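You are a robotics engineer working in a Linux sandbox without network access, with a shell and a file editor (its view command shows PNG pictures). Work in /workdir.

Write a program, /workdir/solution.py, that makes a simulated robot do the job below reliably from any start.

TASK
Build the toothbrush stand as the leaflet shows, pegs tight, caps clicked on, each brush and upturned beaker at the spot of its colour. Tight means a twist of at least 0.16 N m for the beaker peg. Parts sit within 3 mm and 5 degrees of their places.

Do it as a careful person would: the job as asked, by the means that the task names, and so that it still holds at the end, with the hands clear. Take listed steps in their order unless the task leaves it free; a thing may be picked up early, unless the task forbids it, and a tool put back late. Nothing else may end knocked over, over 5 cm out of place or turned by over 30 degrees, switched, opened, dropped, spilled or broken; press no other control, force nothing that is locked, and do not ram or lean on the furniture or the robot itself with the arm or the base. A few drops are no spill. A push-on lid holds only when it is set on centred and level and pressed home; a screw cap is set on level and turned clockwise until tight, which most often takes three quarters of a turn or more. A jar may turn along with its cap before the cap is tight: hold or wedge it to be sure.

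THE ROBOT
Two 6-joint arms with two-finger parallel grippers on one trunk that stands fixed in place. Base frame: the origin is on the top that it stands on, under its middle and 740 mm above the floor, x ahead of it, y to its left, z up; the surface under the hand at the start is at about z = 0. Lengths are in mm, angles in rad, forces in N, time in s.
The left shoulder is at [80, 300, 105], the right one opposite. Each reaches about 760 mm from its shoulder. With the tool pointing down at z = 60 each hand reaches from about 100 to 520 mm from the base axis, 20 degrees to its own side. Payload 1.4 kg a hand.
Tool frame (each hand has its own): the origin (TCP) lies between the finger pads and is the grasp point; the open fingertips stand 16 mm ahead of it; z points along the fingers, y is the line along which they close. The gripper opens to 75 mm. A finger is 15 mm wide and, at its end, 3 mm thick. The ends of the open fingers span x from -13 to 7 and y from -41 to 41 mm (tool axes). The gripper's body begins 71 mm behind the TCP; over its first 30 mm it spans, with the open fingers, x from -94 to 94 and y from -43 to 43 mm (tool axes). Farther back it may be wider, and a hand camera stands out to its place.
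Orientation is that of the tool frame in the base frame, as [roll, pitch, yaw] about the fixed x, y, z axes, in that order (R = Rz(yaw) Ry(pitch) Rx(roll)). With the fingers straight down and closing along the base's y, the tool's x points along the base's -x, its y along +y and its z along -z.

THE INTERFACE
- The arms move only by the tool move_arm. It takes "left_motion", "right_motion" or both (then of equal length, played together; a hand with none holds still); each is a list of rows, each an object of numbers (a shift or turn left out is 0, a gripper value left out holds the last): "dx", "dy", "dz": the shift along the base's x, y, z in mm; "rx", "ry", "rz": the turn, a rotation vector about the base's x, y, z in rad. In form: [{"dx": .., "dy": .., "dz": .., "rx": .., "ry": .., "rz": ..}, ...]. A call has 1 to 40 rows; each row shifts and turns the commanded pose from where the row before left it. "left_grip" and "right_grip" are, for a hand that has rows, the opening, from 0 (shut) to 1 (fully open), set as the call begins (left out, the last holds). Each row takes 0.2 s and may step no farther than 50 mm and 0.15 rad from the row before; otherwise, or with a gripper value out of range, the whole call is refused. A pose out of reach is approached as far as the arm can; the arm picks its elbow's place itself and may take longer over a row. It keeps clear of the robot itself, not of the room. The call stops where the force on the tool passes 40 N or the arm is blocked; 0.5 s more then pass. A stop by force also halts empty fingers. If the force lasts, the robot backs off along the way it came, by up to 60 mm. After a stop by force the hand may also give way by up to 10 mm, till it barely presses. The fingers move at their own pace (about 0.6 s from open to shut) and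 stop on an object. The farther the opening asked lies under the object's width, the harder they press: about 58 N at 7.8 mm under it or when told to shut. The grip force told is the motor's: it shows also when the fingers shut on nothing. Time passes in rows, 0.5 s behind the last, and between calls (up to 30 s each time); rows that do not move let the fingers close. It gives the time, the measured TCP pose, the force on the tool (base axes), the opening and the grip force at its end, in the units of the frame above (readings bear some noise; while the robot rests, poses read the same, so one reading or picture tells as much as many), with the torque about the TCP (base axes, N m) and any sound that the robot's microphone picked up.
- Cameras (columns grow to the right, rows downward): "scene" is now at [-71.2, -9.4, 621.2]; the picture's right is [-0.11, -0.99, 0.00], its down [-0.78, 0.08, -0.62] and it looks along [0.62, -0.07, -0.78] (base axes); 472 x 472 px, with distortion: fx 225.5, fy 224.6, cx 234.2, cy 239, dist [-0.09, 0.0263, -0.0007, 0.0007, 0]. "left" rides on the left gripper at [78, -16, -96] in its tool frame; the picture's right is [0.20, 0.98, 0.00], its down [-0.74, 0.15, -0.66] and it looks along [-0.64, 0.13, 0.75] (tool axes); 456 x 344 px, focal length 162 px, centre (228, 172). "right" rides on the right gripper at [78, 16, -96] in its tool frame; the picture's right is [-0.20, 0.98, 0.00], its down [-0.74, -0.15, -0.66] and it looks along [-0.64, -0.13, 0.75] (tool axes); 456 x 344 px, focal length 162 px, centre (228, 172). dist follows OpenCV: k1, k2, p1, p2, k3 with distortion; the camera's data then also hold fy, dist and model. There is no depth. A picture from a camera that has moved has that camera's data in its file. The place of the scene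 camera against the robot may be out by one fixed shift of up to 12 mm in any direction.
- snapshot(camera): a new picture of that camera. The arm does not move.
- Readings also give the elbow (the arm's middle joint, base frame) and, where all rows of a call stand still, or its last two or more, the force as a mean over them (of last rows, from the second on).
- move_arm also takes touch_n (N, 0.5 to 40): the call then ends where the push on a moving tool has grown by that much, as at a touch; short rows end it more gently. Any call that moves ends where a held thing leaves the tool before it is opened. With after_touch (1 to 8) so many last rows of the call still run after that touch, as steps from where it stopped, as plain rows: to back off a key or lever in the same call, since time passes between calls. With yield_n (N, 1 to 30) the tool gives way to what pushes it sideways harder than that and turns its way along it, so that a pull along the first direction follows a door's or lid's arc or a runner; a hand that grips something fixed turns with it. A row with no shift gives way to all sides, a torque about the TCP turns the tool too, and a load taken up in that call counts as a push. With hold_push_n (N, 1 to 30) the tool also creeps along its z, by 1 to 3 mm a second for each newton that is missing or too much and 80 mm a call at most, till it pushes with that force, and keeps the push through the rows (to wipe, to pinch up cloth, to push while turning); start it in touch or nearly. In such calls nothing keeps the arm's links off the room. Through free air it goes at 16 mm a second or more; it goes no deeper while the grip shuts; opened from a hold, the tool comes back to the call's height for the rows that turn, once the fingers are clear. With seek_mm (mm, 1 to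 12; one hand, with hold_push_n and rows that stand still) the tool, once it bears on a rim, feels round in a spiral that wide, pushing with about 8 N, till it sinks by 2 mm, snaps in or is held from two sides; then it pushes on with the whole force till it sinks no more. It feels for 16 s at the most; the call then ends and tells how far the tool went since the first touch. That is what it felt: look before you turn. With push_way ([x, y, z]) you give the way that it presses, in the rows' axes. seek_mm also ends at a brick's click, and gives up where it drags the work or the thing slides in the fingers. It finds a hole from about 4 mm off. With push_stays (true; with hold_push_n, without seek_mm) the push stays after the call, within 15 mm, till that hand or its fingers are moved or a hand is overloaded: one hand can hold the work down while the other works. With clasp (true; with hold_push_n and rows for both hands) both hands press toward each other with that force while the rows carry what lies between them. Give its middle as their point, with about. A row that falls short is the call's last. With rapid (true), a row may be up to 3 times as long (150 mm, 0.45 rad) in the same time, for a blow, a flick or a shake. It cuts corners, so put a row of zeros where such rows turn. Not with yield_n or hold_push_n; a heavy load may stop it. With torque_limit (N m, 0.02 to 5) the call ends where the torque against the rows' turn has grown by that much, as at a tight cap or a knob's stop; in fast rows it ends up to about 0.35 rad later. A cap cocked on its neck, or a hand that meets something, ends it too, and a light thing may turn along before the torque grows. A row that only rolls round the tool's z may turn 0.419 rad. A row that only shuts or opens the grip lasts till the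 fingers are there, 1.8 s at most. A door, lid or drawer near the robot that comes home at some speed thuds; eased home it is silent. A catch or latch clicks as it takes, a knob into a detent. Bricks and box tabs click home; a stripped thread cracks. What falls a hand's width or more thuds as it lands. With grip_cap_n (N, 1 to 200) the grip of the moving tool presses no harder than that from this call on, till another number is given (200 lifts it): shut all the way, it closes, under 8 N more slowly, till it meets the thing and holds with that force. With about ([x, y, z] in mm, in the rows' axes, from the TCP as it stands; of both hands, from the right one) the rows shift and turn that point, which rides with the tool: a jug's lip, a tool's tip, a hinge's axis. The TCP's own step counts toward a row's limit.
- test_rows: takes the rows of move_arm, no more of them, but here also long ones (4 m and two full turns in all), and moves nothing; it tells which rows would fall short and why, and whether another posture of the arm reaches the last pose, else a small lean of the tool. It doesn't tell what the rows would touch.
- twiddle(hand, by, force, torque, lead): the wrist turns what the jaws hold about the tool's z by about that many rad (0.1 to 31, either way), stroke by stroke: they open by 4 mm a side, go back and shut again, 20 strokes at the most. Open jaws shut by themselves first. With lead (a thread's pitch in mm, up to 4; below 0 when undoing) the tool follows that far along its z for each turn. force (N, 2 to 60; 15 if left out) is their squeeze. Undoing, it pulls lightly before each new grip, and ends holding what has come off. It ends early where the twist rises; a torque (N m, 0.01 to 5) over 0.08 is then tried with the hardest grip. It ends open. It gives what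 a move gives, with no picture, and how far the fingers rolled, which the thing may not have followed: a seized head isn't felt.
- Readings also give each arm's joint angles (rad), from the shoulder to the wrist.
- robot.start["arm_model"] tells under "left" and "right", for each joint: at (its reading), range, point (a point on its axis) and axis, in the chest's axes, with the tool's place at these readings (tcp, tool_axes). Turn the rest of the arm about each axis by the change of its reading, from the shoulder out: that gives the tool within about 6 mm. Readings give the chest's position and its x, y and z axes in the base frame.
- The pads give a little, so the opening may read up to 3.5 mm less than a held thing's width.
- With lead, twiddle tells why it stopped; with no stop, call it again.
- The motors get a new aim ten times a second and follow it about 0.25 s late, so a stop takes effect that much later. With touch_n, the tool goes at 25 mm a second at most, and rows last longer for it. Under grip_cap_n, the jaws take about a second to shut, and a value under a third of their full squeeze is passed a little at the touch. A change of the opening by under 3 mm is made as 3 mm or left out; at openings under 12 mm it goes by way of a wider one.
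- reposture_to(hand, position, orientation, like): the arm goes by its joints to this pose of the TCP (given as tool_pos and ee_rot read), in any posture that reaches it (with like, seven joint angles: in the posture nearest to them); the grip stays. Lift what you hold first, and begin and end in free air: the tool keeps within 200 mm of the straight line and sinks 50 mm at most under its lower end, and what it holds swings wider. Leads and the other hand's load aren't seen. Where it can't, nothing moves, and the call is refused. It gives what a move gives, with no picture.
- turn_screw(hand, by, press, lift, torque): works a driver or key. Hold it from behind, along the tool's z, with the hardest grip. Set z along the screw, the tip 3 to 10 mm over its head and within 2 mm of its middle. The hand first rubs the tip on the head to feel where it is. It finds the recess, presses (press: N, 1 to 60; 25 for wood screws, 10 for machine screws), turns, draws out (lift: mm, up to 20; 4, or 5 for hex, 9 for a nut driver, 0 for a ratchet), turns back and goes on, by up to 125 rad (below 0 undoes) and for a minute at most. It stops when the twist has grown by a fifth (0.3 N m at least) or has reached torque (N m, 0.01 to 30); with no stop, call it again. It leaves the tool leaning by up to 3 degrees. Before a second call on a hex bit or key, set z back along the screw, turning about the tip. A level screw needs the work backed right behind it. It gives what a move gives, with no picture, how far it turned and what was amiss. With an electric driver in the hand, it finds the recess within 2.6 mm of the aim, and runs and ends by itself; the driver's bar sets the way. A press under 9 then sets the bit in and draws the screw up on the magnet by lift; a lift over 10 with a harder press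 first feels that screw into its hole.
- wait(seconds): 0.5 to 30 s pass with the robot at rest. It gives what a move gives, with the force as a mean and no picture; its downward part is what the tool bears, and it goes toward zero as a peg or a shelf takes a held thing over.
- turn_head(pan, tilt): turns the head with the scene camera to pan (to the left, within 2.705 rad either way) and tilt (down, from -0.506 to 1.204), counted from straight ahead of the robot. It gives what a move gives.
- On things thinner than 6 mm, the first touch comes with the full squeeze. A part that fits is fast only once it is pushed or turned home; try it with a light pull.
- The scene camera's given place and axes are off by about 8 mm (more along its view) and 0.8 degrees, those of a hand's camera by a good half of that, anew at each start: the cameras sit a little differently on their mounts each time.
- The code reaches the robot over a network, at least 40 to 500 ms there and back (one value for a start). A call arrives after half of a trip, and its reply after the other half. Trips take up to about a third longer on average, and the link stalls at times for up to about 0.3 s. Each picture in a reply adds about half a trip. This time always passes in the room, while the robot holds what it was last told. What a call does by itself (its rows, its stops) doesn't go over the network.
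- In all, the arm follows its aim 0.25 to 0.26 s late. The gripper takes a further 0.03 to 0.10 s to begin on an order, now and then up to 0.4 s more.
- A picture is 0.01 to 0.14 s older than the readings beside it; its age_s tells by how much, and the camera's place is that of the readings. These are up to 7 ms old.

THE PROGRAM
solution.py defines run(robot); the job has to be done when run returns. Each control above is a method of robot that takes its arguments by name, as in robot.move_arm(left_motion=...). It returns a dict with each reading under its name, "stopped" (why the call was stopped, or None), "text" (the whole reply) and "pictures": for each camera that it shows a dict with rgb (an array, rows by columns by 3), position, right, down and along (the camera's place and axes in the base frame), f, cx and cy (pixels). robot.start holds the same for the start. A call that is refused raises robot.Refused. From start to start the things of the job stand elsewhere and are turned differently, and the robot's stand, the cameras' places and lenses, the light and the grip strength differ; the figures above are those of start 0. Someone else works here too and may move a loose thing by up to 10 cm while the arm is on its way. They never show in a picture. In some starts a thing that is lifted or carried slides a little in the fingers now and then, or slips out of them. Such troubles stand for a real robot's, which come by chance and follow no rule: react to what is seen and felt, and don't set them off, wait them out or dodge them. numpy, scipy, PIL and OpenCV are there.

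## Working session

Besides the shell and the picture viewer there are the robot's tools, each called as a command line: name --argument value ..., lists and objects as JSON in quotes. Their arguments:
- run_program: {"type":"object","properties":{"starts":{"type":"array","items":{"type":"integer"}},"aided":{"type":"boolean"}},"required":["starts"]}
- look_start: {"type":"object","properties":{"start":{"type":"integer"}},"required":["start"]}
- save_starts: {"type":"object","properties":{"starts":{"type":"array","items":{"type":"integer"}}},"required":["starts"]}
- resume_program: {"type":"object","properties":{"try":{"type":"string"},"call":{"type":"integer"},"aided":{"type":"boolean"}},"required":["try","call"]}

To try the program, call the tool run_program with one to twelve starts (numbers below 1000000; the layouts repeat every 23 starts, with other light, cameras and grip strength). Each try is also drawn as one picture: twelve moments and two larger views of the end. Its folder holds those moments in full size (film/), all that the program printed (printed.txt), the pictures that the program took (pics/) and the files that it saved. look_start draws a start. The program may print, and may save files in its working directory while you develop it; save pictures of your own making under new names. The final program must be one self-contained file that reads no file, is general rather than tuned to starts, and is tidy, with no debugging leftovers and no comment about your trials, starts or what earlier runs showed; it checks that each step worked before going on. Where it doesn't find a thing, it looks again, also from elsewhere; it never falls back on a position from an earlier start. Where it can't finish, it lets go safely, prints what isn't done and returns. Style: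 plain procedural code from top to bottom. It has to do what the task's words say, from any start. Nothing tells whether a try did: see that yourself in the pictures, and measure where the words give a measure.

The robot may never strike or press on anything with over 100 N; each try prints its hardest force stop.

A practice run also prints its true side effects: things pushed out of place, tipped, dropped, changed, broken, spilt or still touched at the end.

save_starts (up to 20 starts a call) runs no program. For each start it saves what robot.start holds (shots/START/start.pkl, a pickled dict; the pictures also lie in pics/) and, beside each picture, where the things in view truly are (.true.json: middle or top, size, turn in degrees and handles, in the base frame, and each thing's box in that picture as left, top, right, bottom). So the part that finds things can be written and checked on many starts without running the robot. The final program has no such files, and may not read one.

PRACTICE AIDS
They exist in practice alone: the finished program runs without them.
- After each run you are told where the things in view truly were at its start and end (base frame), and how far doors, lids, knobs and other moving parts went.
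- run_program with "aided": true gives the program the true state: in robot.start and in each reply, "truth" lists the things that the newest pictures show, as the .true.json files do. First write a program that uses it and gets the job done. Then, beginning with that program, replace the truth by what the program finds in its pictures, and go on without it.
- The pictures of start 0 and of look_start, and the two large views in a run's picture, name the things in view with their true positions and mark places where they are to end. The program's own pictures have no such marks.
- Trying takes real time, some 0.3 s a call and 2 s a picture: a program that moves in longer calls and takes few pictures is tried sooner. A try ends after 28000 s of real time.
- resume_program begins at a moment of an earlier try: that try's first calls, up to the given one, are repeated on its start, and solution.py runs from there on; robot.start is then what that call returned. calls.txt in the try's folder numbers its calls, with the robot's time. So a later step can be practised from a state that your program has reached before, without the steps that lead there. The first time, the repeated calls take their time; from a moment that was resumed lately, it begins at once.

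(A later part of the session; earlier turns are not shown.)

```bash
cd /workdir; python3 - <<'E'
from PIL import Image
import glob
M=Image.new('RGB',(304*6,229*4))
for i in range(24):
    s=[0,2,3,4,5,6,9,10,12,13,15,17,18,19,22,24,26,27,29,31,33,35,36,38][i]
    M.paste(Image.open(f'shots/{s}/pics/000_{"left" if i%2 else "right"}.png').resize((304,229),Image.LANCZOS),((i%6)*304,(i//6)*229))
M.save('/workdir/v/a.png')
import cv2
a=cv2.imread('runs/005_start0/pics/011_left.png')[0:150,0:330]; b=cv2.imread('runs/005_start0/pics/009_left.png')[0:200,0:330]
import numpy as np
cv2.imwrite('v/b.png',cv2.resize(np.vstack([a,b]),None,fx=3.5,fy=3.5,interpolation=cv2.INTER_CUBIC))
E
```

```text
(no output)
```

View /workdir/v/a.png

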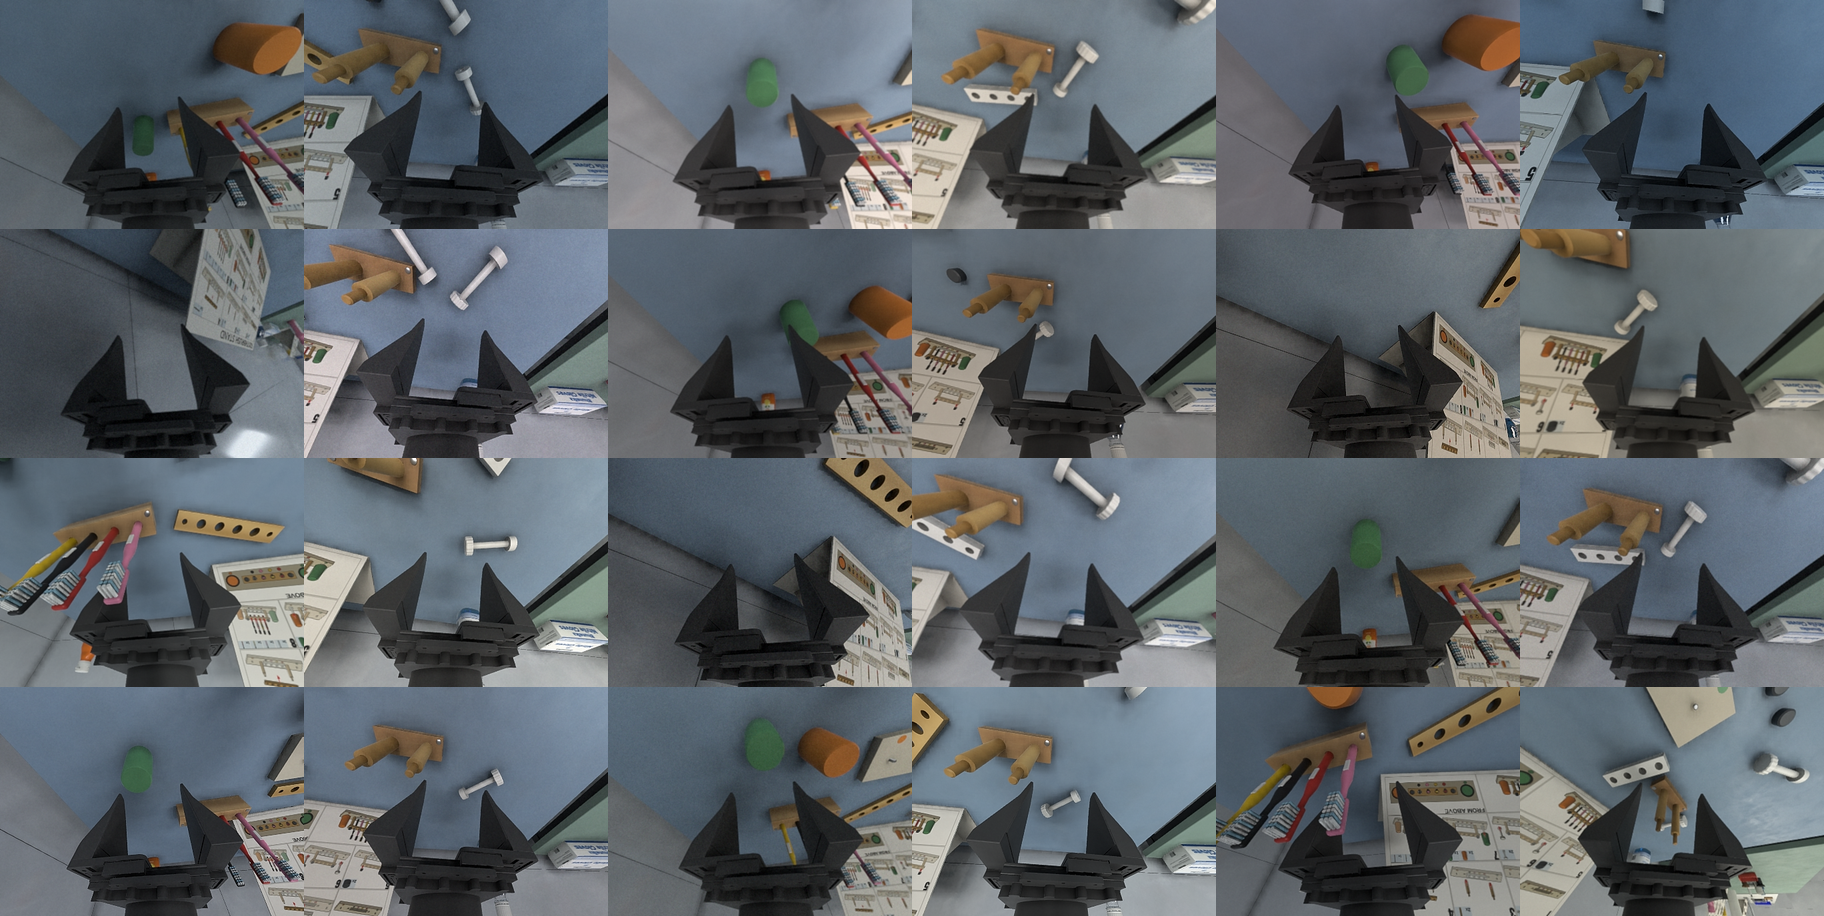

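View /workdir/v/b.png

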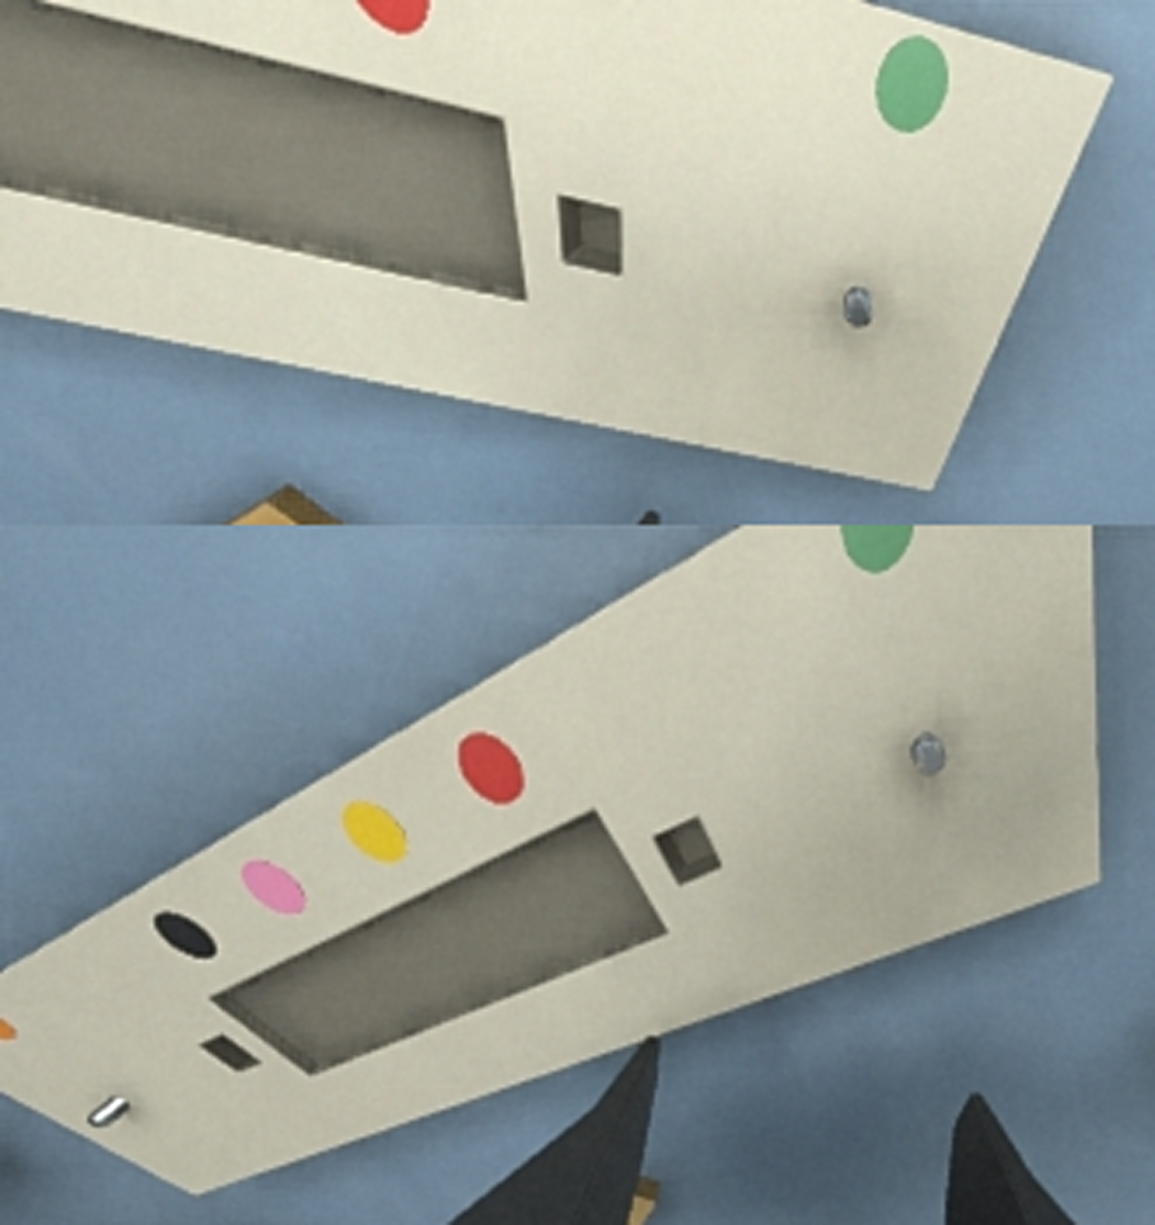

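```bash
cd /workdir; cat > dev/an2.py <<'E'
import sys; sys.path.insert(0,'dev')
from lib0 import *
import cv2
np.set_printoptions(precision=1,suppress=True,linewidth=170)
# full-foot views: homography from the four corners by line fits
for s in range(0,40,5):
    st=pickle.load(open(f'shots/{s}/start.pkl','rb'))
    for h in SG:
        p=st['pictures'][h];C=T(np.c_[p['right'],p['down'],p['along']],p['position']);P=T(rpy(st[h+'_ee_rot']),st[h+'_tool_pos'])
        X=np.linalg.inv(P)@C; print(s,h,X[:3,3],X[:3,2]*100,X[:3,0]*100,end=' | ')
    print()
im=cv2.imread('runs/005_start0/pics/007_left.png')
big=cv2.resize(im[:170,:330],None,fx=4,fy=4,interpolation=cv2.INTER_CUBIC);cv2.imwrite('v/a.png',big)
E
python3 dev/an2.py
```

```text
0 left [ 77.9 -16.5 -96.7] [-64.3  13.3  75.5] [20.1 97.9 -0.1] | 0 right [ 78.9  16.4 -96.9] [-64.4 -13.4  75.4] [-20.3  97.9   0.1] | 
5 left [ 78.  -16.2 -96.8] [-64.2  13.4  75.5] [20.5 97.9  0.1] | 5 right [ 77.7  15.9 -96.7] [-64.3 -13.2  75.5] [-20.2  97.9  -0.1] | 
10 left [ 79.6 -16.4 -95.8] [-64.3  13.4  75.4] [20.4 97.9 -0.1] | 10 right [ 79.1  16.7 -96.9] [-64.2 -13.4  75.5] [-20.4  97.9   0. ] | 
15 left [ 79.2 -16.1 -95.9] [-64.3  13.3  75.4] [20.3 97.9  0. ] | 15 right [ 77.4  16.5 -96.6] [-64.3 -13.3  75.4] [-20.2  97.9  -0. ] | 
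20 left [ 77.9 -16.2 -96.7] [-64.3  13.4  75.4] [20.3 97.9 -0.2] | 20 right [ 79.1  15.8 -96.7] [-64.4 -13.2  75.4] [-20.2  97.9  -0.1] | 
25 left [ 78.3 -16.  -96.6] [-64.3  13.4  75.4] [20.3 97.9 -0.1] | 25 right [ 77.5  16.3 -96.5] [-64.4 -13.2  75.4] [-20.3  97.9  -0.1] | 
30 left [ 78.1 -16.6 -96.8] [-64.3  13.2  75.4] [20.2 97.9  0.1] | 30 right [ 78.9  15.5 -96.4] [-64.3 -13.4  75.4] [-20.3  97.9   0. ] | 
35 left [ 78.1 -16.1 -96.5] [-64.4  13.3  75.4] [20.4 97.9  0.2] | 35 right [ 78.8  16.1 -96.5] [-64.4 -13.3  75.3] [-20.2  97.9   0. ] | 
```

View /workdir/v/a.png

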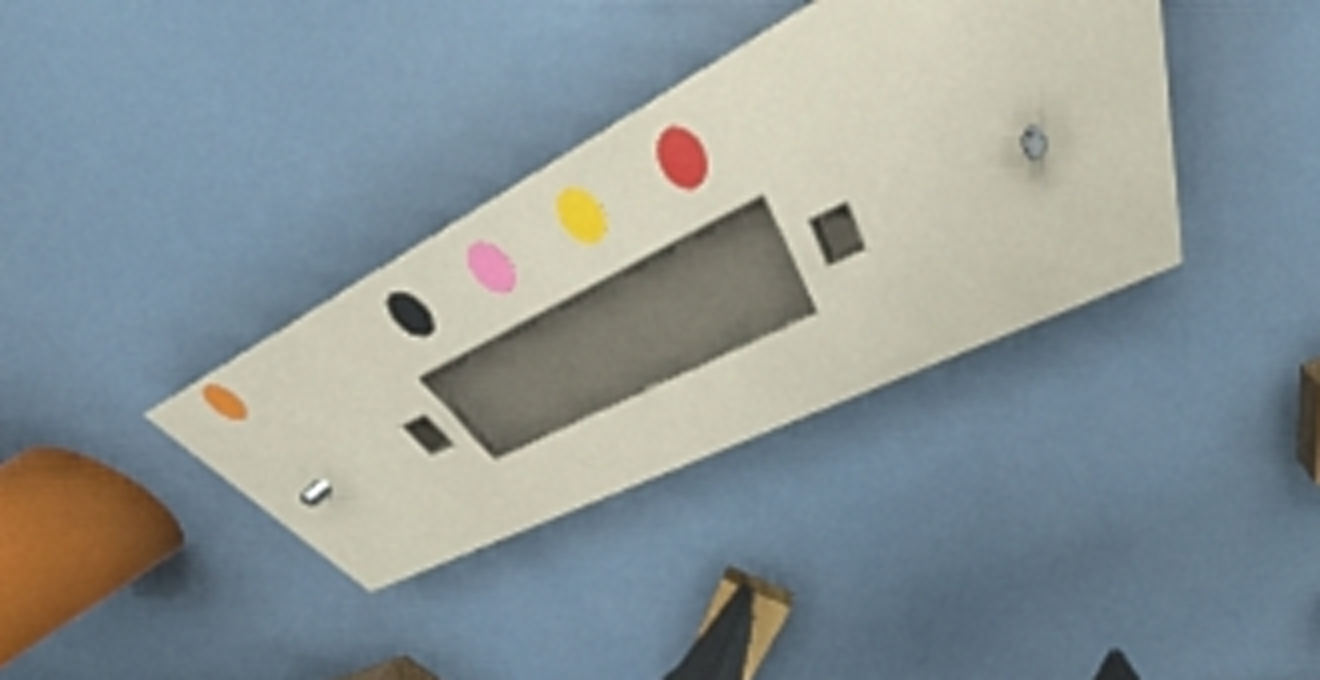

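```bash
cd /workdir; cat > dev/an2.py <<'E'
import sys; sys.path.insert(0,'dev')
from lib0 import *
import cv2
np.set_printoptions(precision=1,suppress=True,linewidth=170)
A,B_,C=(146,413),(370,591),(1182,262)
h=lambda p:np.r_[p,1.]
D=np.cross(np.cross(h(A),h((815,0))),np.cross(h(C),h((1160,0))));D=D[:2]/D[2]
H=cv2.getPerspectiveTransform(np.float32([A,B_,C,D]),np.float32([(180,-45),(180,45),(-180,45),(-180,-45)]))
for n,p in dict(r1=(420,379),r2=(496,459),r3=(816,311),r4=(764,195),s1=(403,428),s2=(431,453),s3=(452,444),s4=(425,415),t1=(810,220),t2=(829,264),t3=(865,246),t4=(848,202),red=(682,157),yel=(582,215),pink=(492,266),blk=(411,313),org=(225,402),stud=(1033,143),stud2=(324,486),stud2t=(308,497)).items():
    x=H@h(p);print(n,x[:2]/x[2],end='; ')
print()
L=pickle.load(open(f'runs/006_start0/log.pkl','rb'))
for hh in SG:
  X=[]
  for e in L:
    if e[0]=='snap' and e[1]==hh:
        p=e[3]['pictures'][hh];st=e[2];C=T(np.c_[p['right'],p['down'],p['along']],p['position']);P=T(rpy(st[hh+'_ee_rot']),st[hh+'_tool_pos'])
        x=np.linalg.inv(P)@C;X.append(np.r_[x[:3,3],x[:3,2]*100])
  print(np.mean(X,0),np.std(X,0))
E
python3 dev/an2.py
```

```text
r1 [ 71.  -15.8]; r2 [70.  16.9]; r3 [-70.3  16.3]; r4 [-70.5 -16.2]; s1 [93.2 -5.3]; s2 [92.   5.8]; s3 [81.1  6.1]; s4 [80.9 -5.8]; t1 [-80.1  -6. ]; t2 [-80.2   6.1]; t3 [-92.5   5.9]; t4 [-92.4  -5.7]; red [-53.6 -32.2]; yel [-17.5 -32.1]; pink [ 18.5 -32.3]; blk [ 54.8 -32.2]; org [146.9 -36.5]; stud [-145.2    1.2]; stud2 [146.1   0.1]; stud2t [157.5   1.1]; 
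[ 77.8 -16.4 -96.4 -64.4  13.4  75.3] [0.6 1.4 0.6 0.3 0.7 0.3]
[ 78.3  16.8 -96.8 -64.4 -13.4  75.3] [0.5 1.  0.6 0.3 0.8 0.3]
```

```bash
cd /workdir
cat > dev/vis0.py <<'E'
import numpy as np, cv2
from types import SimpleNamespace as NS
from scipy.spatial.transform import Rotation as Rot
inv=np.linalg.inv
def T(R,p):
    M=np.eye(4);M[:3,:3]=R;M[:3,3]=p;return M
def twist(x): return T(Rot.from_rotvec(x[3:]).as_matrix(),x[:3])
def untwist(M): return np.r_[M[:3,3],Rot.from_matrix(M[:3,:3]).as_rotvec()]
def ap(M,P): return np.asarray(P)@M[:3,:3].T+M[:3,3]
def unit(v): return v/np.linalg.norm(v,axis=-1,keepdims=True)
def loft(lo,hi,mat,crease=False):
    lo,hi=np.array(lo,float),np.array(hi,float);n=len(lo);V=np.r_[lo,hi];c=V.mean(0)
    i=np.arange(n);j=(i+1)%n
    N=np.cross(lo[j]-lo[i]+hi[j]-hi[i],hi[i]-lo[i]);mid=(lo[i]+lo[j]+hi[i]+hi[j])/4
    N=unit(np.r_[N,[np.cross(lo[1]-lo[0],lo[2]-lo[1]),np.cross(hi[1]-hi[0],hi[2]-hi[1])]]);mid=np.r_[mid,[lo.mean(0),hi.mean(0)]]
    N*=np.sign(((mid-c)*N).sum(1))[:,None]
    E=np.r_[np.c_[i,j,i,i*0+n],np.c_[i+n,j+n,i,i*0+n+1],np.c_[j,j+n,i,j]]
    return NS(V=V,N=N,d=(N*mid).sum(1),mid=mid,E=E,mat=mat,c=c,r=np.linalg.norm(V-c,axis=1).max(),crease=crease,n=n)
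def box(x,y,z0,z1,w,l,mat,**k):
    s=np.array([(-1,-1),(1,-1),(1,1),(-1,1)])*[w/2,l/2]+[x,y]
    return loft(np.c_[s,[z0]*4],np.c_[s,[z1]*4],mat,**k)
def cone(x,y,z0,z1,d0,d1,mat,n=24,**k):
    a=np.arange(n)*2*np.pi/n;s=np.c_[np.cos(a),np.sin(a)]/2*(1+(np.pi/n)**2/3)
    return loft(np.c_[s*d0+[x,y],[z0]*n],np.c_[s*d1+[x,y],[z1]*n],mat,**k)
def camera(p):
    dist=np.array(p.get('dist',np.zeros(5)),float)
    R=np.c_[p['right'],p['down'],p['along']];R=Rot.from_matrix(R).as_matrix()
    return NS(pose=T(R,p['position']),f=np.array([p['f'],p.get('fy',p['f'])]),c=np.array([p['cx'],p['cy']])-0.5,dist=dist,rgb=np.asarray(p['rgb']))
def bend(cam,x):
    k1,k2,p1,p2,k3=cam.dist
    if not k1: return x
    r2=np.minimum((x*x).sum(-1,keepdims=True),4);xy=x[...,:1]*x[...,1:]
    return x*(1+r2*(k1+r2*(k2+r2*k3)))+2*xy*[p1,p2]+(r2+2*x*x)*[p2,p1]
def pix(cam,P):
    return bend(cam,P[...,:2]/np.maximum(P[...,2:],1e-3))*cam.f+cam.c
def rays(cam,uv):
    y=(uv-cam.c)/cam.f;x=y
    if cam.dist[0]:
        for _ in range(8): x=x+y-bend(cam,x)
    return np.concatenate([x,np.ones_like(x[...,:1])],-1)
def cast(items,D):
    """items: (solid, pose in camera frame). depth and index of first hit"""
    best=np.full(len(D),np.inf);who=np.full(len(D),-1);U=unit(D)
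    for k,(s,M) in enumerate(items):
        c=M[:3,:3]@s.c+M[:3,3];a=U@c
        m=np.flatnonzero((c@c-a*a<s.r**2)&(a>-s.r))
        if not len(m): continue
        N=s.N@M[:3,:3].T;d=s.d+N@M[:3,3];q=D[m]@N.T
        t=d/np.where(np.abs(q)<1e-9,1e-9,q)
        t0=np.where(q<0,t,-np.inf).max(1);t1=np.where(q>=0,t,np.inf).min(1)
        hit=(t0<t1)&(t0>0)&(t0<best[m]);best[m[hit]]=t0[hit];who[m[hit]]=k
    return best,who
def outline(cam,s,M,step=3.):
    eye=-M[:3,:3].T@M[:3,3];front=s.N@eye>s.d
    a,b=front[s.E[:,2]],front[s.E[:,3]];keep=a!=b
    if s.crease: keep|=a&b&(s.E[:,3]==s.n+1)
    E=s.E[keep]
    if not len(E): return np.zeros((0,3)),np.zeros((0,2)),np.zeros((0,2)),np.zeros(0,bool)
    face=np.where(front[E[:,3]],E[:,3],E[:,2]);A,B=s.V[E[:,0]],s.V[E[:,1]]
    ln=np.linalg.norm(unit(A-eye)-unit(B-eye),axis=1)*cam.f[0]*1.2;cum=np.cumsum(ln)
    n=max(8,int(cum[-1]/step));at=(np.arange(n)+.5)*cum[-1]/n;k=np.searchsorted(cum,at);w=((cum[k]-at)/ln[k])[:,None]
    P=A[k]*w+B[k]*(1-w);Pc=ap(M,P);uv=pix(cam,Pc)
    t=pix(cam,ap(M,P+unit(B-A)[k]*.01))-uv;nr=unit(np.c_[t[:,1],-t[:,0]]+1e-12)
    inn=pix(cam,ap(M,P+unit(s.mid[face[k]]-P)*.01))-uv
    nr*=-np.sign((inn*nr).sum(1))[:,None]
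    H,W=cam.rgb.shape[:2]
    ok=(Pc[:,2]>10)&(uv>3).all(1)&(uv<[W-4,H-4]).all(1)
    return P[ok],uv[ok],nr[ok],(front[E[:,2]]&front[E[:,3]])[k][ok]
def sample(img,uv):
    sh=uv.shape[:-1];m=uv.reshape(len(uv),-1,2).astype(np.float32)
    return cv2.remap(img,m,None,cv2.INTER_LINEAR,borderMode=cv2.BORDER_REPLICATE).reshape(sh+img.shape[2:])
E
cat > dev/an3.py <<'E'
import sys; sys.path.insert(0,'dev')
from lib0 import *
from vis0 import *
from scipy.optimize import least_squares
np.set_printoptions(precision=2,suppress=True,linewidth=170)
G0=dict(top=20,rl=141,rw=33,su=86.5,sw=12.4,bv=-32,bd=14,b1=18,b2=54,cu=146,cv=-36.5,cd=12)
def foot(g):
    z=g['top'];S=[box(0,0,0,z,360,90,'foot'),box(0,0,z,z+.02,g['rl'],g['rw'],'recess')]
    for s in(-1,1):
        S+=[box(s*g['su'],0,z,z+.02,g['sw'],g['sw'],'recess'),cone(s*g['b1'],g['bv'],z,z+.02,g['bd'],g['bd'],'spot'),cone(s*g['b2'],g['bv'],z,z+.02,g['bd'],g['bd'],'spot'),cone(s*g['cu'],g['cv'],z,z+.02,g['cd'],g['cd'],'spot')]
    S[0]=box(0,0,z-.02,z,360,90,'foot')
    return S
F=T(Rz(-np.pi/2),[258,-60,0])
def prep(cam):
    im=cam.rgb.astype(np.float32);L=np.log(im+4)
    bl=L[...,2]-L[...,0];m=(bl>np.percentile(bl[:150],60))&(im.min(2)>25);m[150:]=False
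    L=L-np.median(L[m],0)
    cam.feat=np.dstack([L[...,0]-L[...,2],L[...,1]-(L[...,0]+L[...,2])/2,L.mean(2)]).astype(np.float32)
    f=cam.feat;cam.p=np.exp(-.5*(((f[...,0]-.55)/.18)**2+((f[...,1]-.05)/.08)**2+(np.minimum(f[...,2]-.2,0)/.15)**2)).astype(np.float32)
    cam.im=im
    cam.dark=cv2.dilate(cv2.morphologyEx((f[...,2]<-.9).astype(np.uint8),cv2.MORPH_OPEN,np.ones((3,3))),np.ones((9,9)));cam.dark[:125]=0
def samples(cam,S,M):
    o=[]
    for k,s in enumerate(S):
        P,uv,n,_=outline(cam,s,M);o.append((P,uv,n*(1 if k==0 else -1),np.full(len(P),k)))
    return [np.concatenate(x) for x in zip(*o)]
def match(cam,uv,n,R):
    d=np.arange(-R-3,R+3.01,.5);t=np.c_[-n[:,1],n[:,0]]
    pts=uv[:,None]+d[None,:,None]*n[:,None]
    pr=sum(sample(cam.im,pts+k*t[:,None]) for k in(-.8,0,.8))/3;pp=sample(cam.p,pts)
    g=np.linalg.norm(pr[:,2:]-pr[:,:-2],axis=2);g=np.c_[g[:,:1],g,g[:,-1:]]
    sc=np.minimum(g,60)[:,6:-6]*pp[:,1:-11]+1e-3*g[:,6:-6];pk=(g[:,6:-6]>=g[:,5:-7])&(g[:,6:-6]>=g[:,7:-5])
    sc=sc*pk*np.exp(-.5*(d[6:-6]/R)**2);i=sc.argmax(1)+6;r=np.arange(len(i))
    w=g[r[:,None],i[:,None]+np.arange(-3,4)];w=np.maximum(w-w.max(1,keepdims=True)*.3,0)
    off=d[i]+(w*np.arange(-3,4)).sum(1)/(w.sum(1)+1e-9)*.5
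    ok=(sc.max(1)>3)&(sample(cam.dark,uv[:,None])[:,0]==0)
    return uv+off[:,None]*n,ok
def locate(cam):
    S=foot(G0);M=inv(cam.pose)@F
    best=(-1,)
    for rz in np.arange(-6,7,2)*np.pi/180:
        M1=twist([0,0,0,0,0,rz])@M;P,uv,n,k=samples(cam,S,M1)
        sh=np.stack(np.meshgrid(np.arange(-36,37,2),np.arange(-36,37,2)),-1).reshape(-1,2)
        sc=(sample(cam.p,(uv-4*n)[::2,None]+sh)-sample(cam.p,(uv+4*n)[::2,None]+sh)).sum(0)
        if sc.max()>best[0]: s=sh[sc.argmax()]/cam.f;best=(sc.max(),twist([0,0,0,-s[1]*.75,s[0]*.75,0])@M1)
    M=best[1]
    for R in(16,12,9,6,4,2,2):
        P,uv,n,k=samples(cam,S,M);tg,ok=match(cam,uv,n,R)
        f=lambda x:np.r_[((pix(cam,ap(twist(x)@M,P[ok]))-tg[ok])*n[ok]).sum(1),x*[.02,.02,.02,3,3,3]]
        s=least_squares(f,np.zeros(6),loss='cauchy',f_scale=max(R/6,.3));M=twist(s.x)@M
    return M,(P[ok],tg[ok],n[ok],k[ok]),s.fun[:-6],ok.mean()
if __name__=='__main__':
  out=[]
  for run in(0,3,8,11):
    L=pickle.load(open(f'runs/006_start{run}/log.pkl','rb'));prev=None
    for j,e in enumerate(L):
        if e[0]=='snap':
            h=e[1];cam=camera(e[3]['pictures'][h]);prep(cam)
            try: M,m,r,fr=locate(cam)
            except Exception as x: print('fail',x);continue
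            out.append(NS(run=run,h=h,j=j,pose=cam.pose,M=M,m=m,r=r,fr=fr,last=e[2],cmd=L[j-1][2],cmd0=[x for x in L[:j-1] if x[0]=='go' and x[1]==h][-1][2]))
    for h in SG:
        o=[x for x in out if x.run==run and x.h==h]
        print(run,h,'n',np.array([len(x.r) for x in o]).min(),'frac',np.sort([x.fr for x in o])[:4],'mad',np.sort([np.median(np.abs(x.r)) for x in o])[[15,-3,-2,-1]])
  pickle.dump(out,open('dev/foot_views.pkl','wb'))
E
time python3 dev/an3.py
```

```text
0 left n 94 frac [0.8  0.82 0.87 0.88] mad [0.07 0.1  0.1  0.12]
0 right n 121 frac [0.69 0.74 0.75 0.76] mad [0.09 0.1  0.11 0.14]
3 left n 81 frac [0.69 0.76 0.86 0.88] mad [0.09 0.13 0.14 0.15]
3 right n 95 frac [0.82 0.87 0.89 0.91] mad [0.11 0.16 0.17 0.17]
8 left n 132 frac [0.74 0.78 0.79 0.81] mad [0.1  0.12 0.12 0.13]
8 right n 40 frac [0.77 0.83 0.87 0.87] mad [0.09 0.11 0.12 0.13]
11 left n 103 frac [0.76 0.82 0.85 0.86] mad [0.07 0.11 0.13 0.14]
11 right n 71 frac [0.87 0.87 0.9  0.9 ] mad [0.09 0.12 0.12 0.13]
real	0m30.439s
user	0m30.989s
sys	0m1.305s
```

```bash
cd /workdir; cat > dev/an4.py <<'E'
import sys; sys.path.insert(0,'dev')
from an3 import *
V=pickle.load(open('dev/foot_views.pkl','rb'))
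cam=NS(f=np.array([162.5,162.5]),c=np.array([227.5,171.5]),dist=np.zeros(5))
keys=[k for k in G0 if k!='top']
def dP(P,k):
    # derivative of sample points wrt geometry
    D=np.zeros((len(P),len(keys),3));K={n:i for i,n in enumerate(keys)};g=G0
    for i,(p,kk) in enumerate(zip(P,k)):
        if kk==1: D[i,K['rl'],0]=p[0]/g['rl'];D[i,K['rw'],1]=p[1]/g['rw']
        elif kk>=2:
            s=-1 if kk<6 else 1;t=(kk-2)%4
            cu,cv,d=[('su',None,'sw'),('b1','bv','bd'),('b2','bv','bd'),('cu','cv','cd')][t]
            c=np.array([s*g[cu],g[cv] if cv else 0]);D[i,K[cu],0]=s
            if cv: D[i,K[cv],1]=1
            D[i,K[d],:2]=(p[:2]-c)/g[d]
    return D
for run in(0,3,8,11):
  for h in SG:
    o=[x for x in V if x.run==run and x.h==h][:30]
    A=0;b=0
    for x in o:
        P,tg,n,k=x.m;Pc=ap(x.M,P);uv=pix(cam,Pc);r=((uv-tg)*n).sum(1)
        Jp=np.stack([((pix(cam,ap(twist(np.eye(6)[i]*1e-5),Pc))-uv)*n).sum(1)/1e-5 for i in range(6)],1)
        D=dP(P,k);Jg=np.stack([((pix(cam,ap(x.M,P+D[:,i]*1e-3))-uv)*n).sum(1)/1e-3 for i in range(len(keys))],1)
        xx=(uv-cam.c)/cam.f;r2=(xx**2).sum(1)
        Jl=np.c_[(xx*n).sum(1),n,(xx*n).sum(1)*r2*162.5*.01,np.ones(len(n))]
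        w=1/np.sqrt(1+(r/.25)**2);Jp*=w[:,None];J=np.c_[Jg,Jl]*w[:,None];r=r*w
        Q=np.linalg.qr(Jp)[0];J=J-Q@(Q.T@J);r=r-Q@(Q.T@r);A=A+J.T@J;b=b-J.T@r
    s=np.linalg.solve(A,b);print(run,h[0],np.array([G0[k] for k in keys])+s[:len(keys)],'df,cx,cy,k1%,bias',s[len(keys):])
print(keys)
np.set_printoptions(precision=1)
for run in(0,3,8,11):
  for h in SG:
    o=[x for x in V if x.run==run and x.h==h][:30]
    X=T(np.c_[[-SG[h]*.203,.979,0],[-.737,-SG[h]*.153,-.658],[-.644,-SG[h]*.133,.754]],[78,SG[h]*16.3,-96.5]);X[:3,:3]=Rot.from_matrix(X[:3,:3]).as_matrix()
    E=np.array([untwist(inv(x.pose@inv(X))@(F@inv(x.M)@inv(X))) for x in o]);E[:,3:]*=57.3
    print(run,h[0],'err in tool frame mean',E.mean(0),'sd',E.std(0))
E
python3 dev/an4.py
```

```text
0 l [141.6   33.54  86.28  12.76 -31.96  13.83  18.1   54.12 145.59 -36.52  12.76] df,cx,cy,k1%,bias [-0.63  0.01 -0.94 -0.06  0.11]
0 r [141.58  33.47  86.26  12.62 -31.92  13.67  18.02  54.15 145.64 -36.45  12.61] df,cx,cy,k1%,bias [-0.09  0.43  0.   -0.03  0.17]
3 l [141.6   33.38  86.3   12.58 -31.89  13.66  18.15  54.1  145.67 -36.48  12.55] df,cx,cy,k1%,bias [ 0.35 -0.42  0.42 -0.09  0.18]
3 r [141.54  33.32  86.26  12.54 -31.99  13.78  18.    54.13 145.71 -36.46  12.61] df,cx,cy,k1%,bias [-0.41  0.31 -0.62  0.    0.19]
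8 l [141.51  33.4   86.23  12.58 -31.93  13.68  18.11  53.98 145.47 -36.53  12.58] df,cx,cy,k1%,bias [-0.04 -0.45  0.17 -0.06  0.15]
8 r [141.66  33.55  86.29  12.71 -31.93  13.89  18.04  54.19 145.68 -36.45  12.87] df,cx,cy,k1%,bias [ 0.19  0.57  0.46 -0.06  0.15]
11 l [141.76  33.59  86.3   12.83 -31.97  13.87  18.07  54.08 145.57 -36.56  12.79] df,cx,cy,k1%,bias [-0.72 -0.17 -0.84 -0.05  0.12]
11 r [141.58  33.38  86.31  12.58 -31.89  13.67  18.06  54.18 145.65 -36.37  12.58] df,cx,cy,k1%,bias [-0.34  0.41 -0.39 -0.04  0.18]
['rl', 'rw', 'su', 'sw', 'bv', 'bd', 'b1', 'b2', 'cu', 'cv', 'cd']
0 l err in tool frame mean [  1.9 -10.    1.6   0.4  -1.4   0.2] sd [4.7 2.3 1.4 1.1 0.6 0.4]
0 r err in tool frame mean [5.3 1.  3.  0.  1.8 0.8] sd [4.  3.2 1.6 1.1 0.6 0.5]
3 l err in tool frame mean [-2.3 -4.3 -8.8 -1.1 -1.8 -0.2] sd [6.2 8.6 3.2 2.1 1.3 0.8]
3 r err in tool frame mean [-0.6 -1.4  1.8  0.4  0.6 -0.4] sd [1.1 1.  0.8 0.3 0.3 0.3]
8 l err in tool frame mean [ 6.2 -3.  -6.6 -0.8  1.7  2.5] sd [1.7 1.4 0.7 0.8 0.7 0.3]
8 r err in tool frame mean [-3.9 12.3 -0.3  0.6 -3.1  5.4] sd [4.9 3.9 3.2 1.9 1.1 0.9]
11 l err in tool frame mean [ 5.2 -5.7 -9.2 -0.2 -0.7  0.8] sd [2.2 1.8 0.7 0.6 0.5 0.4]
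11 r err in tool frame mean [-1.   4.9 -1.8  0.6 -1.9  1.3] sd [3.7 3.9 2.9 1.1 0.7 0.7]
```

```bash
cd /workdir; cat > dev/an5.py <<'E'
import sys; sys.path.insert(0,'dev')
from an3 import *
import lib0
V=pickle.load(open('dev/foot_views.pkl','rb'))
cam=NS(f=np.array([162.5,162.5]),c=np.array([227.5,171.5]),dist=np.zeros(5))
def mount(h):
    X=T(np.c_[[-SG[h]*.203,.979,0],[-.737,-SG[h]*.153,-.658],[-.644,-SG[h]*.133,.754]],[78,SG[h]*16.3,-96.5]);X[:3,:3]=Rot.from_matrix(X[:3,:3]).as_matrix();return X
lib0.LO-=.1;lib0.HI+=.1
def frames(h,q):
    o=[];p=np.array([60,-300.*SG[h],105]); M=Rz(q[0]);o.append((p,M[:,2]))
    p=p+M@[20,0,0]; M=M@Ry(q[1]);o.append((p,M[:,1])); p=p+M@[0,0,L1]
    M=M@Ry(q[2]);o.append((p,M[:,1])); p=p+M@Ry(-B)@[0,0,L2]
    M=M@Ry(q[3]);o.append((p,M[:,1])); p=p+M@[0,0,L3]
    o.append((p,M[:,0]));M=M@Rx(q[4])@Rz(q[5]);o.append((p,M[:,2]))
    return o,T(M,p+M@[OX,0,L4])
def prepv(x):
    h=x.h;X=mount(h);q=ik(h,x.pose@inv(X));x.q=q
    o,P=frames(h,q);x.P=P
    x.S=np.array([np.r_[P[:3,:3].T@np.cross(a,P[:3,3]-p),P[:3,:3].T@a] for p,a in o]).T  # joint twists in tool frame
    ms=[((o[1][0]+o[2][0])/2,1.2,1),((o[2][0]+o[3][0])/2,.9,2),(o[3][0],.4,2),(o[4][0],.4,3),(ap(P,[-25,0,-100]),.7,5)]
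    x.tau=np.array([sum(np.cross(c-p,[0,0,-9.8*m])@a for c,m,k in ms if k>=j)/1e3 for j,(p,a) in enumerate(o)])
    x.dir=np.clip((ik(h,x.cmd)-q)/np.array([6,15,17,20,19,27])*1e3*2,-1,1)
    Pt=F@inv(x.M)@inv(X);x.e=untwist(inv(P)@Pt)
    Pp,tg,n,k=x.m;g=lambda e:((pix(cam,ap(inv(P@twist(e)@X)@F,Pp))-tg)*n).sum(1)
    r=g(x.e);J=np.stack([(g(x.e+np.eye(6)[i]*1e-5)-r)/1e-5 for i in range(6)],1)/np.sqrt(1+(r/.25)**2)[:,None]
    C=inv(J.T@J/.5**2)+np.diag([.1,.1,.1,5e-4,5e-4,5e-4])**2;x.W=np.linalg.cholesky(inv(C)).T
    x.base=np.array([np.r_[P[:3,:3].T@a,0,0,0] for a in np.eye(3)]+[np.r_[P[:3,:3].T@np.cross(a,P[:3,3]-o[0][0]),P[:3,:3].T@a] for a in np.eye(3)]).T
    x.links=np.array([np.r_[P[:3,:3].T@unit(o[i+1][0]-o[i][0]),0,0,0] for i in(1,2,3)]).T
def design(x,use):
    c=dict(mount=(np.eye(6),[3,3,3,.01,.01,.01]),base=(x.base,[3,3,3,.01,.01,.01]),off=(x.S,[.04]*6),grav=(x.S*x.tau,[.01,.01,.01,.03,.05,.05]),dir=(x.S*x.dir,[.01]*6),
       gain=(x.S*(x.q-[0,.3,1.2,1.2,0,0]),[.02]*6),sg=(x.S*np.tanh(x.tau/.03),[.01]*6),links=(x.links,[2]*3),sin=(np.c_[x.S*np.sin(x.q),x.S*np.cos(x.q)],[.02]*12),sin2=(np.c_[x.S*np.sin(2*x.q),x.S*np.cos(2*x.q)],[.01]*12))
    return np.concatenate([c[u][0] for u in use],1),np.concatenate([c[u][1] for u in use])
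def fit(o,use):
    A=np.concatenate([x.W@design(x,use)[0] for x in o]);b=np.concatenate([x.W@x.e for x in o]);sd=design(o[0],use)[1]
    w=np.ones(len(b))
    for it in range(6):
        s=np.linalg.lstsq(np.r_[A*w[:,None],np.diag(1/sd)],np.r_[b*w,0*sd],rcond=None)[0];r=A@s-b;w=1/np.sqrt(1+(r/(3*np.median(abs(r))*1.5))**2)
    R=np.array([x.e-design(x,use)[0]@s for x in o]);R[:,3:]*=57.3
    return s,np.median(abs(R),0)*1.48,np.median(abs(r))*1.48
if __name__=='__main__':
  for x in V: prepv(x)
  for use in (['mount','off'],['mount','base','off'],['mount','base','off','grav'],['mount','base','off','dir'],['mount','base','off','gain'],['mount','base','off','gain','dir'],['mount','base','off','grav','dir','gain'],['mount','base','off','grav','dir','gain','sg','links'],['mount','base','off','grav','dir','sin','sin2']):
    print(use);z=[]
    for run in(0,3,8,11):
      for h in SG:
        s,sd,chi=fit([x for x in V if x.run==run and x.h==h][:30],use);z.append(np.r_[sd,chi])
    z=np.array(z);print('   ',z.mean(0),z[:,-1])
E
python3 dev/an5.py
```

```text
Traceback (most recent call last):
  File "/workdir/dev/an5.py", line 41, in <module>
    for x in V: prepv(x)
                ~~~~~^^^
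  File "/workdir/dev/an5.py", line 26, in prepv
    C=inv(J.T@J/.5**2)+np.diag([.1,.1,.1,5e-4,5e-4,5e-4])**2;x.W=np.linalg.cholesky(inv(C)).T
                                                                 ~~~~~~~~~~~~~~~~~~^^^^^^^^
numpy.linalg.LinAlgError: Matrix is not positive definite
```

```bash
cd /workdir; sed -i 's|C=inv(J.T@J/.5\*\*2)+|C=inv(J.T@J/.5**2+np.diag([1e-3]*3+[10]*3))+|' dev/an5.py; python3 dev/an5.py
```

```text
['mount', 'off']
    [2.04 1.98 1.47 0.61 0.63 0.36 4.77] [4.63 3.54 5.91 3.06 2.88 7.29 4.52 6.33]
['mount', 'base', 'off']
    [0.64 1.16 0.56 0.32 0.22 0.28 2.89] [3.03 2.19 2.88 3.27 2.35 3.07 3.64 2.73]
['mount', 'base', 'off', 'grav']
    [0.56 0.88 0.51 0.25 0.21 0.23 2.32] [2.33 1.97 2.28 2.65 1.77 2.3  3.1  2.18]
['mount', 'base', 'off', 'dir']
    [0.45 0.74 0.54 0.25 0.2  0.13 1.73] [1.61 1.89 1.84 1.52 1.21 1.76 2.2  1.78]
['mount', 'base', 'off', 'gain']
    [0.56 0.86 0.51 0.23 0.2  0.21 2.17] [1.97 1.89 2.23 2.46 1.98 1.85 2.96 2.04]
['mount', 'base', 'off', 'gain', 'dir']
    [0.42 0.56 0.42 0.18 0.17 0.12 1.41] [0.99 1.58 1.57 1.4  1.19 1.38 1.6  1.55]
['mount', 'base', 'off', 'grav', 'dir', 'gain']
    [0.42 0.59 0.44 0.17 0.17 0.11 1.31] [1.1  1.34 1.55 1.31 1.17 1.12 1.41 1.45]
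['mount', 'base', 'off', 'grav', 'dir', 'gain', 'sg', 'links']
    [0.43 0.55 0.43 0.16 0.17 0.11 1.28] [1.13 1.28 1.51 1.   1.08 1.28 1.5  1.44]
['mount', 'base', 'off', 'grav', 'dir', 'sin', 'sin2']
    [0.43 0.58 0.42 0.17 0.16 0.11 1.27] [1.16 1.21 1.48 1.31 1.01 1.07 1.31 1.62]
```

```bash
cd /workdir; cat > dev/an6.py <<'E'
import sys; sys.path.insert(0,'dev')
from an5 import *
np.set_printoptions(precision=0,linewidth=200)
for x in V: prepv(x)
use=['mount','base','off','dir','gain','grav']
print('mount(mm x3,mrad x3) | base | off | dir | gain | grav')
for run in(0,3,8,11):
  for h in SG:
    o=[x for x in V if x.run==run and x.h==h][:30]
    s,sd,chi=fit(o,use);s=s*1e3;s[[0,1,2,6,7,8]]/=1e3
    print(run,h[0],*[s[i:i+6].round().astype(int) for i in range(0,36,6)])
# leave-out prediction with few views
rng=np.random.default_rng(0)
np.set_printoptions(precision=2)
for n in(2,4,8,15):
    Rr=[]
    for run in(0,3,8,11):
      for h in SG:
        o=[x for x in V if x.run==run and x.h==h][:30]
        for t in range(3):
            p=rng.permutation(30);s,_,_=fit([o[i] for i in p[:n]],use)
            Rr+=[o[i].e-design(o[i],use)[0]@s for i in p[n:]]
    Rr=np.array(Rr);Rr[:,3:]*=57.3;print(n,np.median(abs(Rr),0)*1.48)
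E
python3 dev/an6.py
```

```text
mount(mm x3,mrad x3) | base | off | dir | gain | grav
0 l [ 2 -4  0  3 -2  2] [ -7  -1  -2   3 -17   0] [  4 -17  12 -34  15   0] [-2 -1 -1 -1 -2 -3] [ -2 -10   0  -6  -6  -1] [  0   3  -1  -1   9 -13]
0 r [ 2  5  2 -7 10 -1] [  8  -3  -2   1 -20   0] [  2  77 -64  31  -6  20] [-2  0  0 -1 -1 -2] [-4 64 -2 -4  5 -1] [  0  -9  13   8  52 -15]
3 l [ 5  3 -9 -3 11 -2] [-15  -1  -1  -3 -21   0] [  0 -11   2 -64  -4  -8] [-3  0  0 -1 -2 -3] [  0 -15  -2 -11 -11  -1] [  0   3   1  -6   1 -21]
3 r [-1 -1  2  4  9  0] [  1  -1  -1   1 -13   0] [  3  22 -21   1  -2  -5] [-3  0  0 -1 -2 -3] [-1 21  0 -4  0 -1] [  0  -2   4   5  29 -13]
8 l [  5  -6 -10   7   3   5] [  4  -4  -3   6 -11   0] [ -4 -12  20  23 -22  31] [-3 -1 -1 -1 -2 -3] [  0 -10  -1  -4  -6   1] [ 0  2 -5  6  5  0]
8 r [ 0  0  4 -7  1  6] [-16  -2  -1   9 -21   0] [  3  61 -56 -54   9  93] [-2  1  1  0 -2 -2] [-2 51 -1 -7 -8 -2] [ 0 -5  9  0  9 -6]
11 l [ 7 -2 -9  3  1  2] [ -5   0   2   2 -15   0] [  8 -22  25 -27   7   9] [-3 -1  0 -1 -2 -3] [  4 -19  -4 -10 -12  -1] [ 0  3 -3 10  9 12]
11 r [ 1 -2 -1  1 -6  2] [-11  -1  -3  -1 -13   0] [ -3  26 -32 -26   0  20] [-3 -1  0 -1 -3 -3] [ 2 18  1 -7 -4  1] [ 0 -1  3 -2  4 -5]
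2 [2.86 3.34 2.51 0.68 0.69 0.45]
4 [1.81 1.95 1.08 0.39 0.51 0.31]
8 [0.76 0.92 0.67 0.25 0.26 0.18]
15 [0.55 0.7  0.52 0.2  0.17 0.14]
```

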